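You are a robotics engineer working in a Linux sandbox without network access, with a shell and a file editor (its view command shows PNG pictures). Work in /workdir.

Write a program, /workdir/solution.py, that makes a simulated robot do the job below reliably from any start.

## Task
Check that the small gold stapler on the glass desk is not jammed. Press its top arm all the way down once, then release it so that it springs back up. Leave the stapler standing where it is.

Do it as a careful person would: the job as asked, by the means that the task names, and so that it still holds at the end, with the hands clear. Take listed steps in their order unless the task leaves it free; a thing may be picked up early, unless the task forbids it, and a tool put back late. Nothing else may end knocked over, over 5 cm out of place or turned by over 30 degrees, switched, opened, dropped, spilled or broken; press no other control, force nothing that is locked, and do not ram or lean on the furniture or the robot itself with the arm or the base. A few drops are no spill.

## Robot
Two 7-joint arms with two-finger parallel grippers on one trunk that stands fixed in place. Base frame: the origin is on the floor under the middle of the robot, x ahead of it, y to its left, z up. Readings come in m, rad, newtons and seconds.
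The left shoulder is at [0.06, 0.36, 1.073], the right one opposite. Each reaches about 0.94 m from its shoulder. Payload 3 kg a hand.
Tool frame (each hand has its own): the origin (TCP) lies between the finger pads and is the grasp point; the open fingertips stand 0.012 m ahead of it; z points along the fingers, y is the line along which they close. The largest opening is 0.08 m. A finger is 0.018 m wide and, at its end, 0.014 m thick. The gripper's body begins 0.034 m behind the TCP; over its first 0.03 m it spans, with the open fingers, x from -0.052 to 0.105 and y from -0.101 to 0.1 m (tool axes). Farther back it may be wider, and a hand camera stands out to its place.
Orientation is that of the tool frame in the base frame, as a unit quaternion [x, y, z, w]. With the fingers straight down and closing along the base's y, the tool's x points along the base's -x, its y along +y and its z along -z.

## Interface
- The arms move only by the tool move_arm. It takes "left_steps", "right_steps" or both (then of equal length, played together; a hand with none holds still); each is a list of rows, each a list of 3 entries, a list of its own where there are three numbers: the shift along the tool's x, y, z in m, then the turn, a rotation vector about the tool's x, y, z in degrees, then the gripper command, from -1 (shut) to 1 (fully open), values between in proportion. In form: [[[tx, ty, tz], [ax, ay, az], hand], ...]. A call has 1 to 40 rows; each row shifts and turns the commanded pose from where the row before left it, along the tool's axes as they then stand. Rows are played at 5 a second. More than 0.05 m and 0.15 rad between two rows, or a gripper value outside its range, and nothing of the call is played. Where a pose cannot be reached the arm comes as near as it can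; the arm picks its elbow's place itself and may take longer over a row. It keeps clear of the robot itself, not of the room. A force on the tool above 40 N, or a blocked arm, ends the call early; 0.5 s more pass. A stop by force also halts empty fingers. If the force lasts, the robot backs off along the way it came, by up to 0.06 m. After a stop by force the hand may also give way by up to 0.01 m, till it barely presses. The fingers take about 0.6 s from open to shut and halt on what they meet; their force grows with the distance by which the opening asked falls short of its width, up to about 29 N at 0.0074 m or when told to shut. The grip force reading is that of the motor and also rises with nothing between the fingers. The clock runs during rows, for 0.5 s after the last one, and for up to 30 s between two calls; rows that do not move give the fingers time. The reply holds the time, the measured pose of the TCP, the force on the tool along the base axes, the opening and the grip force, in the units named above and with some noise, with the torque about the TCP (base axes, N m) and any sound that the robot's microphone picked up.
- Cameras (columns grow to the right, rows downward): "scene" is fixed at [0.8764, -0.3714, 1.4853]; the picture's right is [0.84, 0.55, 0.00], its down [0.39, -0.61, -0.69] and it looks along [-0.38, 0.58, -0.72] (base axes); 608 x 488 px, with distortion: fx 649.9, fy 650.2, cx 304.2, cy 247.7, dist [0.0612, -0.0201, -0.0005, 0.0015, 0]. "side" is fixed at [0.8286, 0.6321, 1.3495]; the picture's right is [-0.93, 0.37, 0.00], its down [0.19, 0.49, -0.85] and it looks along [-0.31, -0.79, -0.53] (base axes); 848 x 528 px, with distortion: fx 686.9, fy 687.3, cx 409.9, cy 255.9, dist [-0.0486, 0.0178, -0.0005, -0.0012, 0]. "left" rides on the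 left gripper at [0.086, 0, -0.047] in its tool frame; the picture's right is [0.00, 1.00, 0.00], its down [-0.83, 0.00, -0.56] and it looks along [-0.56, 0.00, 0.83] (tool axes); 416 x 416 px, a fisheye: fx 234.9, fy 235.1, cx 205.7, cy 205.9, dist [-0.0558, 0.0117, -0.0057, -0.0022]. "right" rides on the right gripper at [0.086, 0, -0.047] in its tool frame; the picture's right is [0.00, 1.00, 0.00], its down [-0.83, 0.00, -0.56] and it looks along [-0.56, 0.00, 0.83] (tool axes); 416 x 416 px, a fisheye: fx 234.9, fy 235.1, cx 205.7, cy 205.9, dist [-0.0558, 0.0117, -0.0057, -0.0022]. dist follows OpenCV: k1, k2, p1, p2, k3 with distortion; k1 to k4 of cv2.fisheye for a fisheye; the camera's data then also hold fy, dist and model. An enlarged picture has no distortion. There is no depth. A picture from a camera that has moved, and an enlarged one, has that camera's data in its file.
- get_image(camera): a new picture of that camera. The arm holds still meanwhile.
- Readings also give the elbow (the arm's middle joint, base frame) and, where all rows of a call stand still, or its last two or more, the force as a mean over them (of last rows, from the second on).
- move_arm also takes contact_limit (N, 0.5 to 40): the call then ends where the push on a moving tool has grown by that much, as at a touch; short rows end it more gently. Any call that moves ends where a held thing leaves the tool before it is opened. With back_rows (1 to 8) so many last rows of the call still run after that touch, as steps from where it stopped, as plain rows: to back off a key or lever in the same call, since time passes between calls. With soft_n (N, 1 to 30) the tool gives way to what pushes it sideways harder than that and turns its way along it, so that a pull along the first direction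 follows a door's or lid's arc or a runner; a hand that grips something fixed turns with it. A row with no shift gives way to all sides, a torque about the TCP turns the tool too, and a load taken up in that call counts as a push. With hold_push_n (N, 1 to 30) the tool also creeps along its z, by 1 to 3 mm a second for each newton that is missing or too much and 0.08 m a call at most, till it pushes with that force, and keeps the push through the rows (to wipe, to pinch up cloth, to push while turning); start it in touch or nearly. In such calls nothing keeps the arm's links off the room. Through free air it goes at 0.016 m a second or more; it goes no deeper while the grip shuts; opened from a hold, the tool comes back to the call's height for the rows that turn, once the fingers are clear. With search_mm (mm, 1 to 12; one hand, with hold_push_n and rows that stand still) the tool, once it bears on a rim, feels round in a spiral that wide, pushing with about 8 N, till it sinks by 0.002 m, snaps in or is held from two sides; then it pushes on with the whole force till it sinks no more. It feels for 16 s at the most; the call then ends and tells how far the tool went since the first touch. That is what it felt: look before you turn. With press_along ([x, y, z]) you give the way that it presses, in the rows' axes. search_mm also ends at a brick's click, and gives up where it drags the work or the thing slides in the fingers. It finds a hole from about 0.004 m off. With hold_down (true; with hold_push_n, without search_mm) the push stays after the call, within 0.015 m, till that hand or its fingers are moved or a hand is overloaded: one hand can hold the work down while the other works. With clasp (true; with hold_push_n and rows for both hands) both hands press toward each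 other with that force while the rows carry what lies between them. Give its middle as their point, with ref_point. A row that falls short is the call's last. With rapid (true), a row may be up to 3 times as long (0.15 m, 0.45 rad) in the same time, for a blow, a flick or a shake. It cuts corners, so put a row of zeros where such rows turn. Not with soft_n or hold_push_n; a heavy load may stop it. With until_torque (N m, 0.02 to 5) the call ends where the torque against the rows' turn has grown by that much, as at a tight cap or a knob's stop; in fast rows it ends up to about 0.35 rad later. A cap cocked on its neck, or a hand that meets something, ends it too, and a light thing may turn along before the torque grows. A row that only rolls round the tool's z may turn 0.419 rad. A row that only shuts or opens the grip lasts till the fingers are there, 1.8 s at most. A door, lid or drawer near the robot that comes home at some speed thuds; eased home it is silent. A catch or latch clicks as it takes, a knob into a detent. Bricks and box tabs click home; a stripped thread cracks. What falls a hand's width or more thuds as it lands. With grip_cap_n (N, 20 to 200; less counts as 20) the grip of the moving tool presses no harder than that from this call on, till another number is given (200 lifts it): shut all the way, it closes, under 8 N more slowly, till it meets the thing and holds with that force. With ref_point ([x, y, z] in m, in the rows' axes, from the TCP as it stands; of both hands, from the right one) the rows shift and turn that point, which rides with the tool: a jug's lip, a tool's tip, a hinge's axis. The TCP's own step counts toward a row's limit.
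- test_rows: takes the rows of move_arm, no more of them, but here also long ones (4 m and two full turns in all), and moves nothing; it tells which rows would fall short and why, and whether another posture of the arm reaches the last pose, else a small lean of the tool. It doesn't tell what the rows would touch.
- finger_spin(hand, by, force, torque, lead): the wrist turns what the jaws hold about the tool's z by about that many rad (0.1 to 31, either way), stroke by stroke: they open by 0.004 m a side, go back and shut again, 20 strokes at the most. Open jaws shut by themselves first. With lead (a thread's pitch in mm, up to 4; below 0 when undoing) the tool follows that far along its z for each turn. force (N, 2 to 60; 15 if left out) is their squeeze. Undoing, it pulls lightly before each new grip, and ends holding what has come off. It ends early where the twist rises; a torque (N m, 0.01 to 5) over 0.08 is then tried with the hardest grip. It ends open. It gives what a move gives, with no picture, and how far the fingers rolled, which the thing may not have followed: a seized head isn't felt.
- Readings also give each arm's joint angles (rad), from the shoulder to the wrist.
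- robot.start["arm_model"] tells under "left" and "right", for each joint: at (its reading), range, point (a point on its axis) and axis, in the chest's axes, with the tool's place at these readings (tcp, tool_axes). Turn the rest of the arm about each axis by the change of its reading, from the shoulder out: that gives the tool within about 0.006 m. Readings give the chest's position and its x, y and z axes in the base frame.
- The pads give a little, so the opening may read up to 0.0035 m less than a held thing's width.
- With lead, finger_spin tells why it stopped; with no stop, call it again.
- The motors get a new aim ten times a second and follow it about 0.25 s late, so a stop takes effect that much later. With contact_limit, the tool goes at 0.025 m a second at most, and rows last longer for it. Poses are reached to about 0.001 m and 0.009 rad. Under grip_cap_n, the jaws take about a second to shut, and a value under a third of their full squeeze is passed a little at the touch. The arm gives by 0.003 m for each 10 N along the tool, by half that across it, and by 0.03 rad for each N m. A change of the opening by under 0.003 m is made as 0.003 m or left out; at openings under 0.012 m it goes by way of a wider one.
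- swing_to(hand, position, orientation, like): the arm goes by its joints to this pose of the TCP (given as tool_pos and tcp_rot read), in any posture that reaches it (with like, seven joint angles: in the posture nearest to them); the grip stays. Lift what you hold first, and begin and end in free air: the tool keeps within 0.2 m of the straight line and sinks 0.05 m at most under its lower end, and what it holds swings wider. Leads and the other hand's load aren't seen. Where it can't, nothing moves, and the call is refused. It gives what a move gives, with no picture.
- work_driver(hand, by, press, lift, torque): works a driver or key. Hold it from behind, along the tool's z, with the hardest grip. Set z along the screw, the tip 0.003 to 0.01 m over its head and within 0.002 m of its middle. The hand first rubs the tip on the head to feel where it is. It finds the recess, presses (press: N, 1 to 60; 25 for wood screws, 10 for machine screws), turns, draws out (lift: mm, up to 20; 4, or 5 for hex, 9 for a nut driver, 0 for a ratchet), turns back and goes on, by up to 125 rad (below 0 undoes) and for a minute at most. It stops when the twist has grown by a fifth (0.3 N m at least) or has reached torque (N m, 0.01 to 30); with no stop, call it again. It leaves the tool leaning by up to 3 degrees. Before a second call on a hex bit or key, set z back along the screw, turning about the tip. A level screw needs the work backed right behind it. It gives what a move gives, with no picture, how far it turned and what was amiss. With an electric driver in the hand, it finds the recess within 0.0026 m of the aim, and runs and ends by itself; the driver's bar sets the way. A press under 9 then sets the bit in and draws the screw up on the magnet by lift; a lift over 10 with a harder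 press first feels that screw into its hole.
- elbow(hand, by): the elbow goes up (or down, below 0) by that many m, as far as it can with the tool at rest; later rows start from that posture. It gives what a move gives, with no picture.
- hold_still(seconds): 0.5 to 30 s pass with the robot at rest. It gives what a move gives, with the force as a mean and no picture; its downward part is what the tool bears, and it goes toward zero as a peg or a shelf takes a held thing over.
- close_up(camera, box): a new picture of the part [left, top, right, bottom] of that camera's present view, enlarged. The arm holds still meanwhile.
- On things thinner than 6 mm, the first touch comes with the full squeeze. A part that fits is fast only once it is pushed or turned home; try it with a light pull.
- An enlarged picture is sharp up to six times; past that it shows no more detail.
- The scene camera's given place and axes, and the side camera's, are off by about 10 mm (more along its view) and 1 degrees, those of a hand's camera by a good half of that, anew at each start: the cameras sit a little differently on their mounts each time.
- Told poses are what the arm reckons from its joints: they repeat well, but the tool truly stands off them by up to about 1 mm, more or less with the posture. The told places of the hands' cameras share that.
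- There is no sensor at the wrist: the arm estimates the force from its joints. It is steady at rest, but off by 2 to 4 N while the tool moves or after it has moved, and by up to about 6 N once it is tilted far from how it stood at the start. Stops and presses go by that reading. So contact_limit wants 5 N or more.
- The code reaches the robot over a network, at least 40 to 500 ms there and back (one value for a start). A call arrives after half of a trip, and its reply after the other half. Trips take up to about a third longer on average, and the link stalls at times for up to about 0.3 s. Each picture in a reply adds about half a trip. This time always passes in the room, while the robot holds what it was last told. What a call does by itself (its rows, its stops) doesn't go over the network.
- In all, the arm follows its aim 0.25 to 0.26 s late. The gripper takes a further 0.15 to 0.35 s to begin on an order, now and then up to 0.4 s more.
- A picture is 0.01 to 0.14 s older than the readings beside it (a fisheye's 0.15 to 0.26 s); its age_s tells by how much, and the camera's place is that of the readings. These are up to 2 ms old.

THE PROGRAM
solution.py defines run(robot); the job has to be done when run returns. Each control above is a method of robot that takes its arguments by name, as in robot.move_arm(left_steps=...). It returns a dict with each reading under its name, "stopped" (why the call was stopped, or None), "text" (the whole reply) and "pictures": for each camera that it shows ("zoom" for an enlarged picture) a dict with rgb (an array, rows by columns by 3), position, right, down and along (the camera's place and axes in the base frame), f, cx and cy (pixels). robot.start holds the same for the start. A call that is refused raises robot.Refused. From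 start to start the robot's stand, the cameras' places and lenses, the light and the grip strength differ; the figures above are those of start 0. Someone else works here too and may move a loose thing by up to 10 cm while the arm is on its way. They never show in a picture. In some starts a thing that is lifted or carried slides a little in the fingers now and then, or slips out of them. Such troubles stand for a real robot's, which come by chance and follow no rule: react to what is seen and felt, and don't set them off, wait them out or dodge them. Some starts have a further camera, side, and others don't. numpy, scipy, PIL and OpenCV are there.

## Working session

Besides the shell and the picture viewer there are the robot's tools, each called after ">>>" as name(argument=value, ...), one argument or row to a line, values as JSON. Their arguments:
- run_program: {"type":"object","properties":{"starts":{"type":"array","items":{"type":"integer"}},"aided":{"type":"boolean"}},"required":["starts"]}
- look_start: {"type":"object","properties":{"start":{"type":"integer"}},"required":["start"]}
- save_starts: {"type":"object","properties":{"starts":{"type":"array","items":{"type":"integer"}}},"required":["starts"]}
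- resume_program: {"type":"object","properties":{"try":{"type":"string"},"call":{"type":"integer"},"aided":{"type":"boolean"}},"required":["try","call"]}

Start 0 reads:
time_s: 0.0
left_tool_pos: [0.4641, 0.2614, 1.0344]
left_tcp_rot: [0.0, 1.0, 0.0, -0.001]
left_wrist_force: [0.0, 0.0, 0.0]
left_moment: [0.0, 0.0, 0.0]
left_opening: 0.0802
left_grip_force: 0.0
left_joint angles: [0.103, -0.358, 0.133, 2.546, 0.058, 0.951, 0.195]
left_elbow: [0.0251, 0.3531, 1.3982]
right_tool_pos: [0.5209, -0.1485, 1.0839]
right_tcp_rot: [0.0, 1.0, 0.001, 0.0]
right_wrist_force: [0.0, 0.0, 0.0]
right_moment: [0.0, 0.0, 0.0]
right_opening: 0.0802
right_grip_force: 0.2
right_joint angles: [0.342, -0.131, 0.086, 2.187, 0.014, 1.084, 0.421]
right_elbow: [0.0948, -0.3399, 1.397]
chest position: [0.0, -0.0001, 1.0729]
chest axes: [[1.0, -0.0002, 0.0], [0.0002, 1.0, 0.0], [0.0, 0.0, 1.0]]
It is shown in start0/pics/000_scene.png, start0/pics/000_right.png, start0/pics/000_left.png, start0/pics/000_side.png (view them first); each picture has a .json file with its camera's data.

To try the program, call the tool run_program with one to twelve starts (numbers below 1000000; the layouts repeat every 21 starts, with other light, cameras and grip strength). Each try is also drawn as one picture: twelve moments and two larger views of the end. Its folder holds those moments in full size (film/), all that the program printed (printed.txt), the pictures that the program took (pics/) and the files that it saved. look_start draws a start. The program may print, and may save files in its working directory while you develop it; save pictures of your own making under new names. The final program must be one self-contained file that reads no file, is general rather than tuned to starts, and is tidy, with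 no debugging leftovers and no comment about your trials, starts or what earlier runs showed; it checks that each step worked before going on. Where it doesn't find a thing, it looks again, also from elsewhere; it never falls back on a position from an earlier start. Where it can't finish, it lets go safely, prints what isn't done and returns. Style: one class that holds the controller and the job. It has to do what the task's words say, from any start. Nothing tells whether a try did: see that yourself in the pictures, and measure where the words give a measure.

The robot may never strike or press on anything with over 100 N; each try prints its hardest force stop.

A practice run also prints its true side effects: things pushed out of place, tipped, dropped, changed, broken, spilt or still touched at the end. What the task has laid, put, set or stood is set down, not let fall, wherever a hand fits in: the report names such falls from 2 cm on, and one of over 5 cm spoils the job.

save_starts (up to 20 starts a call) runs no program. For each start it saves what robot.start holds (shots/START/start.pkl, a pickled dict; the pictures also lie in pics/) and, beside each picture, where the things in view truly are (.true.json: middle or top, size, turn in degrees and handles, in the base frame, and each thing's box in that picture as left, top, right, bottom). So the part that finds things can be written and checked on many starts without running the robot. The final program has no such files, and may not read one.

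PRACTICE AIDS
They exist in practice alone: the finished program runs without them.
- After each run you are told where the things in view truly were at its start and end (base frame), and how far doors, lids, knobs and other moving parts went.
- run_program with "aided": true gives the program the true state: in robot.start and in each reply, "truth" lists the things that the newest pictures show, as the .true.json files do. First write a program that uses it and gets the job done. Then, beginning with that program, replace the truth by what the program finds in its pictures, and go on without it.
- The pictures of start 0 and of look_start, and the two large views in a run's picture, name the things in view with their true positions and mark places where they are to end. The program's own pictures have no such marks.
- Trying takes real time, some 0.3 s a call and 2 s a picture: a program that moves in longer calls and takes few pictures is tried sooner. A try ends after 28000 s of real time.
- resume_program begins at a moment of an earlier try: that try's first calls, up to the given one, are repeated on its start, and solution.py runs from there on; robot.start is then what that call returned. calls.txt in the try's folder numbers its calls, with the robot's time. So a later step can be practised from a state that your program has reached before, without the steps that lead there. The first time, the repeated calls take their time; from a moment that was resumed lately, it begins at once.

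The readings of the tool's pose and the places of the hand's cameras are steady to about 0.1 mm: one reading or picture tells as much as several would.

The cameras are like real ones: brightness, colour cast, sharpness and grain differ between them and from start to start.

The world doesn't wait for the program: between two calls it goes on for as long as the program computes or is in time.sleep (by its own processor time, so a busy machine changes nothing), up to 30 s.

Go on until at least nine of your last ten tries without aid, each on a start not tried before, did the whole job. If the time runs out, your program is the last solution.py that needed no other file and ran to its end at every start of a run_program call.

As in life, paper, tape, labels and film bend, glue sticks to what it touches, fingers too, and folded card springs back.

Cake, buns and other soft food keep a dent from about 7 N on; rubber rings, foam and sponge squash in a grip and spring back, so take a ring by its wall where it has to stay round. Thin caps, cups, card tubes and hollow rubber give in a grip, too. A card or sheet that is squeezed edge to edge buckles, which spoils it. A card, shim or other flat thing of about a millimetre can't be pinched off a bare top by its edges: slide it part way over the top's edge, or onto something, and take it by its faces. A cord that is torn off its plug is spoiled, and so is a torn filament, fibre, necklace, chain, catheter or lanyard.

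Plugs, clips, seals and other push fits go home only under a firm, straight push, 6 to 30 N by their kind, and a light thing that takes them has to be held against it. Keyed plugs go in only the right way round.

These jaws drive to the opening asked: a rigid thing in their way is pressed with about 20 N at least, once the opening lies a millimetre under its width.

```bash
cd /workdir; ls -laR . | head -50; for f in start0/pics/*.json; do echo $f; cat $f; echo; done; nproc; python3 -V; pip list 2>/dev/null
```

```text
.:
total 16
drwxr-xr-x  4 agent agent 4096 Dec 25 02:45 .
drwxr-xr-x 22 root  root  4096 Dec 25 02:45 ..
drwxr-xr-x  2 agent agent 4096 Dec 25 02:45 pics
drwxr-xr-x  3 agent agent 4096 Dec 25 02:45 start0

./pics:
total 8
drwxr-xr-x 2 agent agent 4096 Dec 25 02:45 .
drwxr-xr-x 4 agent agent 4096 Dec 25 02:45 ..

./start0:
total 12
drwxr-xr-x 3 agent agent 4096 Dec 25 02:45 .
drwxr-xr-x 4 agent agent 4096 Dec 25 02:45 ..
drwxr-xr-x 2 agent agent 4096 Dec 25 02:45 pics

./start0/pics:
total 1464
drwxr-xr-x 2 agent agent   4096 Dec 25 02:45 .
drwxr-xr-x 3 agent agent   4096 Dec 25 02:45 ..
-rw-r--r-- 1 agent agent    269 Jan  1  1970 000_left.json
-rw-r--r-- 1 agent agent 234554 Jan  1  1970 000_left.png
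-rw-r--r-- 1 agent agent    273 Jan  1  1970 000_right.json
-rw-r--r-- 1 agent agent 218385 Jan  1  1970 000_right.png
-rw-r--r-- 1 agent agent    275 Jan  1  1970 000_scene.json
-rw-r--r-- 1 agent agent 408574 Jan  1  1970 000_scene.png
-rw-r--r-- 1 agent agent    278 Jan  1  1970 000_side.json
-rw-r--r-- 1 agent agent 604803 Jan  1  1970 000_side.png
start0/pics/000_left.json
{"position": [0.3778, 0.2605, 1.082], "right": [-0.0, 1.0, 0.001], "down": [0.8276, -0.0005, 0.5612], "along": [0.5612, 0.0008, -0.8277], "f": 234.9, "cx": 205.7, "cy": 205.9, "fy": 235.1, "dist": [-0.0558, 0.0117, -0.0057, -0.0022], "model": "fisheye", "age_s": 0.198}
start0/pics/000_right.json
{"position": [0.4349, -0.1473, 1.1313], "right": [0.0007, 1.0, 0.0025], "down": [0.8267, -0.002, 0.5626], "along": [0.5626, 0.0017, -0.8267], "f": 234.9, "cx": 205.7, "cy": 205.9, "fy": 235.1, "dist": [-0.0558, 0.0117, -0.0057, -0.0022], "model": "fisheye", "age_s": 0.177}
start0/pics/000_scene.json
{"position": [0.8764, -0.3714, 1.4853], "right": [0.8383, 0.5453, 0.0], "down": [0.3947, -0.6068, -0.69], "along": [-0.3762, 0.5784, -0.7238], "f": 649.9, "cx": 304.2, "cy": 247.7, "fy": 650.2, "dist": [0.0612, -0.0201, -0.0005, 0.0015, 0], "model": "radial", "age_s": 0.055}
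start0/pics/000_side.json
{"position": [0.8286, 0.6321, 1.3495], "right": [-0.9304, 0.3666, 0.0], "down": [0.1937, 0.4915, -0.8491], "along": [-0.3113, -0.7899, -0.5283], "f": 686.9, "cx": 409.9, "cy": 255.9, "fy": 687.3, "dist": [-0.0486, 0.0178, -0.0005, -0.0012, 0], "model": "radial", "age_s": 0.026}
2
Python 3.13.15
```

View /workdir/start0/pics/000_scene.png

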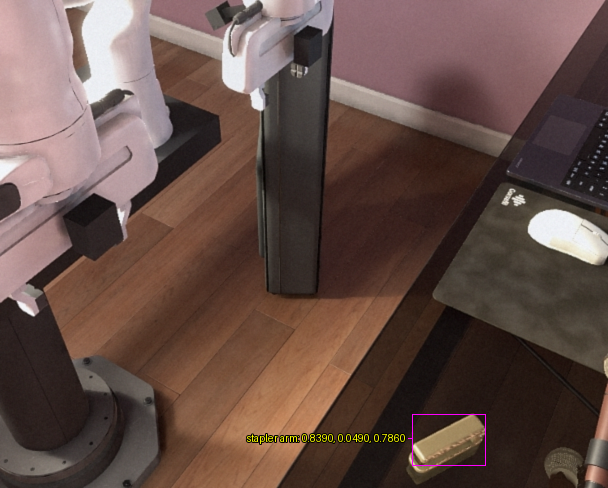

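View /workdir/start0/pics/000_side.png

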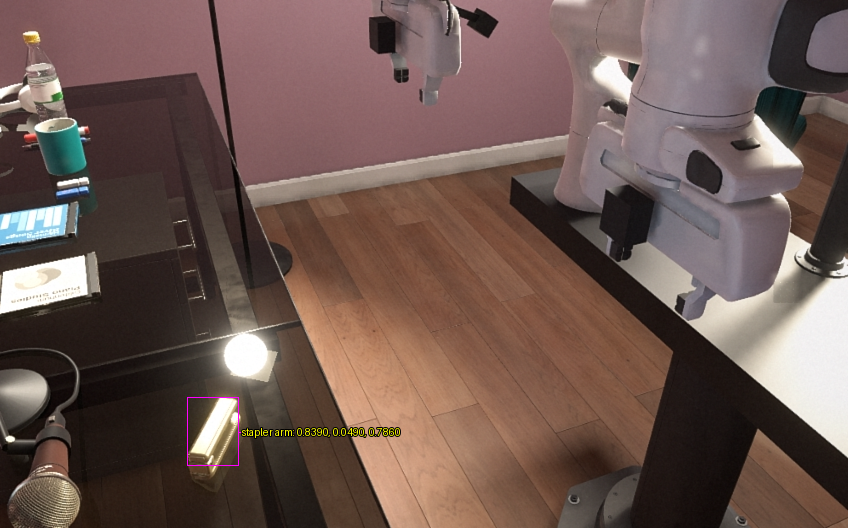

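View /workdir/start0/pics/000_left.png

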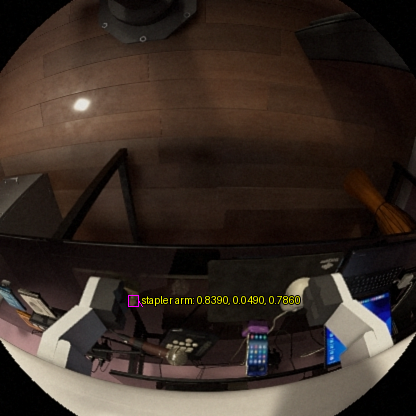

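View /workdir/start0/pics/000_right.png

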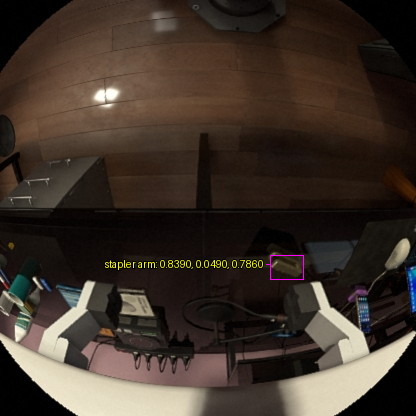

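>>> save_starts(
  starts=[0,1,2,3,4,5,6,7,8,9,10,11,12,13,14,15,16,17,18,19],
)

```text
shots/0: start.pkl, pics/000_scene.true.json, pics/000_right.true.json, pics/000_left.true.json, pics/000_side.true.json
shots/1: start.pkl, pics/000_scene.true.json, pics/000_right.true.json, pics/000_left.true.json, pics/000_side.true.json
shots/2: start.pkl, pics/000_scene.true.json, pics/000_right.true.json, pics/000_left.true.json, pics/000_side.true.json
shots/3: start.pkl, pics/000_scene.true.json, pics/000_right.true.json, pics/000_left.true.json, pics/000_side.true.json
shots/4: start.pkl, pics/000_scene.true.json, pics/000_right.true.json, pics/000_left.true.json, pics/000_side.true.json
shots/5: start.pkl, pics/000_scene.true.json, pics/000_right.true.json, pics/000_left.true.json, pics/000_side.true.json
shots/6: start.pkl, pics/000_scene.true.json, pics/000_right.true.json, pics/000_left.true.json, pics/000_side.true.json
shots/7: start.pkl, pics/000_scene.true.json, pics/000_right.true.json, pics/000_left.true.json, pics/000_side.true.json
shots/8: start.pkl, pics/000_scene.true.json, pics/000_right.true.json, pics/000_left.true.json, pics/000_side.true.json
shots/9: start.pkl, pics/000_scene.true.json, pics/000_right.true.json, pics/000_left.true.json, pics/000_side.true.json
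shots/10: start.pkl, pics/000_scene.true.json, pics/000_right.true.json, pics/000_left.true.json, pics/000_side.true.json
shots/11: start.pkl, pics/000_scene.true.json, pics/000_right.true.json, pics/000_left.true.json, pics/000_side.true.json
shots/12: start.pkl, pics/000_scene.true.json, pics/000_right.true.json, pics/000_left.true.json, pics/000_side.true.json
shots/13: start.pkl, pics/000_scene.true.json, pics/000_right.true.json, pics/000_left.true.json, pics/000_side.true.json
shots/14: start.pkl, pics/000_scene.true.json, pics/000_right.true.json, pics/000_left.true.json, pics/000_side.true.json
shots/15: start.pkl, pics/000_scene.true.json, pics/000_right.true.json, pics/000_left.true.json, pics/000_side.true.json
shots/16: start.pkl, pics/000_scene.true.json, pics/000_right.true.json, pics/000_left.true.json, pics/000_side.true.json
shots/17: start.pkl, pics/000_scene.true.json, pics/000_right.true.json, pics/000_left.true.json, pics/000_side.true.json
shots/18: start.pkl, pics/000_scene.true.json, pics/000_right.true.json, pics/000_left.true.json, pics/000_side.true.json
shots/19: start.pkl, pics/000_scene.true.json, pics/000_right.true.json, pics/000_left.true.json, pics/000_side.true.json
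```

```bash
cd /workdir; python3 -c "
import cv2, numpy, scipy, PIL; print(cv2.__version__, numpy.__version__, scipy.__version__, PIL.__version__)"; python3 -c "import matplotlib" ; python3 -c "import sklearn"; python3 -c "import torch"; free -g; which gcc g++ cc
```

```text
4.12.0 2.3.5 1.16.1 12.3.0
               total        used        free      shared  buff/cache   available
Mem:               3           0           3           0           0           3
Swap:              0           0           0Traceback (most recent call last):
  File "<string>", line 1, in <module>
    import matplotlib
ModuleNotFoundError: No module named 'matplotlib'
Traceback (most recent call last):
  File "<string>", line 1, in <module>
    import sklearn
ModuleNotFoundError: No module named 'sklearn'
Traceback (most recent call last):
  File "<string>", line 1, in <module>
    import torch
ModuleNotFoundError: No module named 'torch'
which: no gcc in (/usr/local/sbin:/usr/local/bin:/usr/sbin:/usr/bin:/sbin:/bin)
which: no g++ in (/usr/local/sbin:/usr/local/bin:/usr/sbin:/usr/bin:/sbin:/bin)
which: no cc in (/usr/local/sbin:/usr/local/bin:/usr/sbin:/usr/bin:/sbin:/bin)
```

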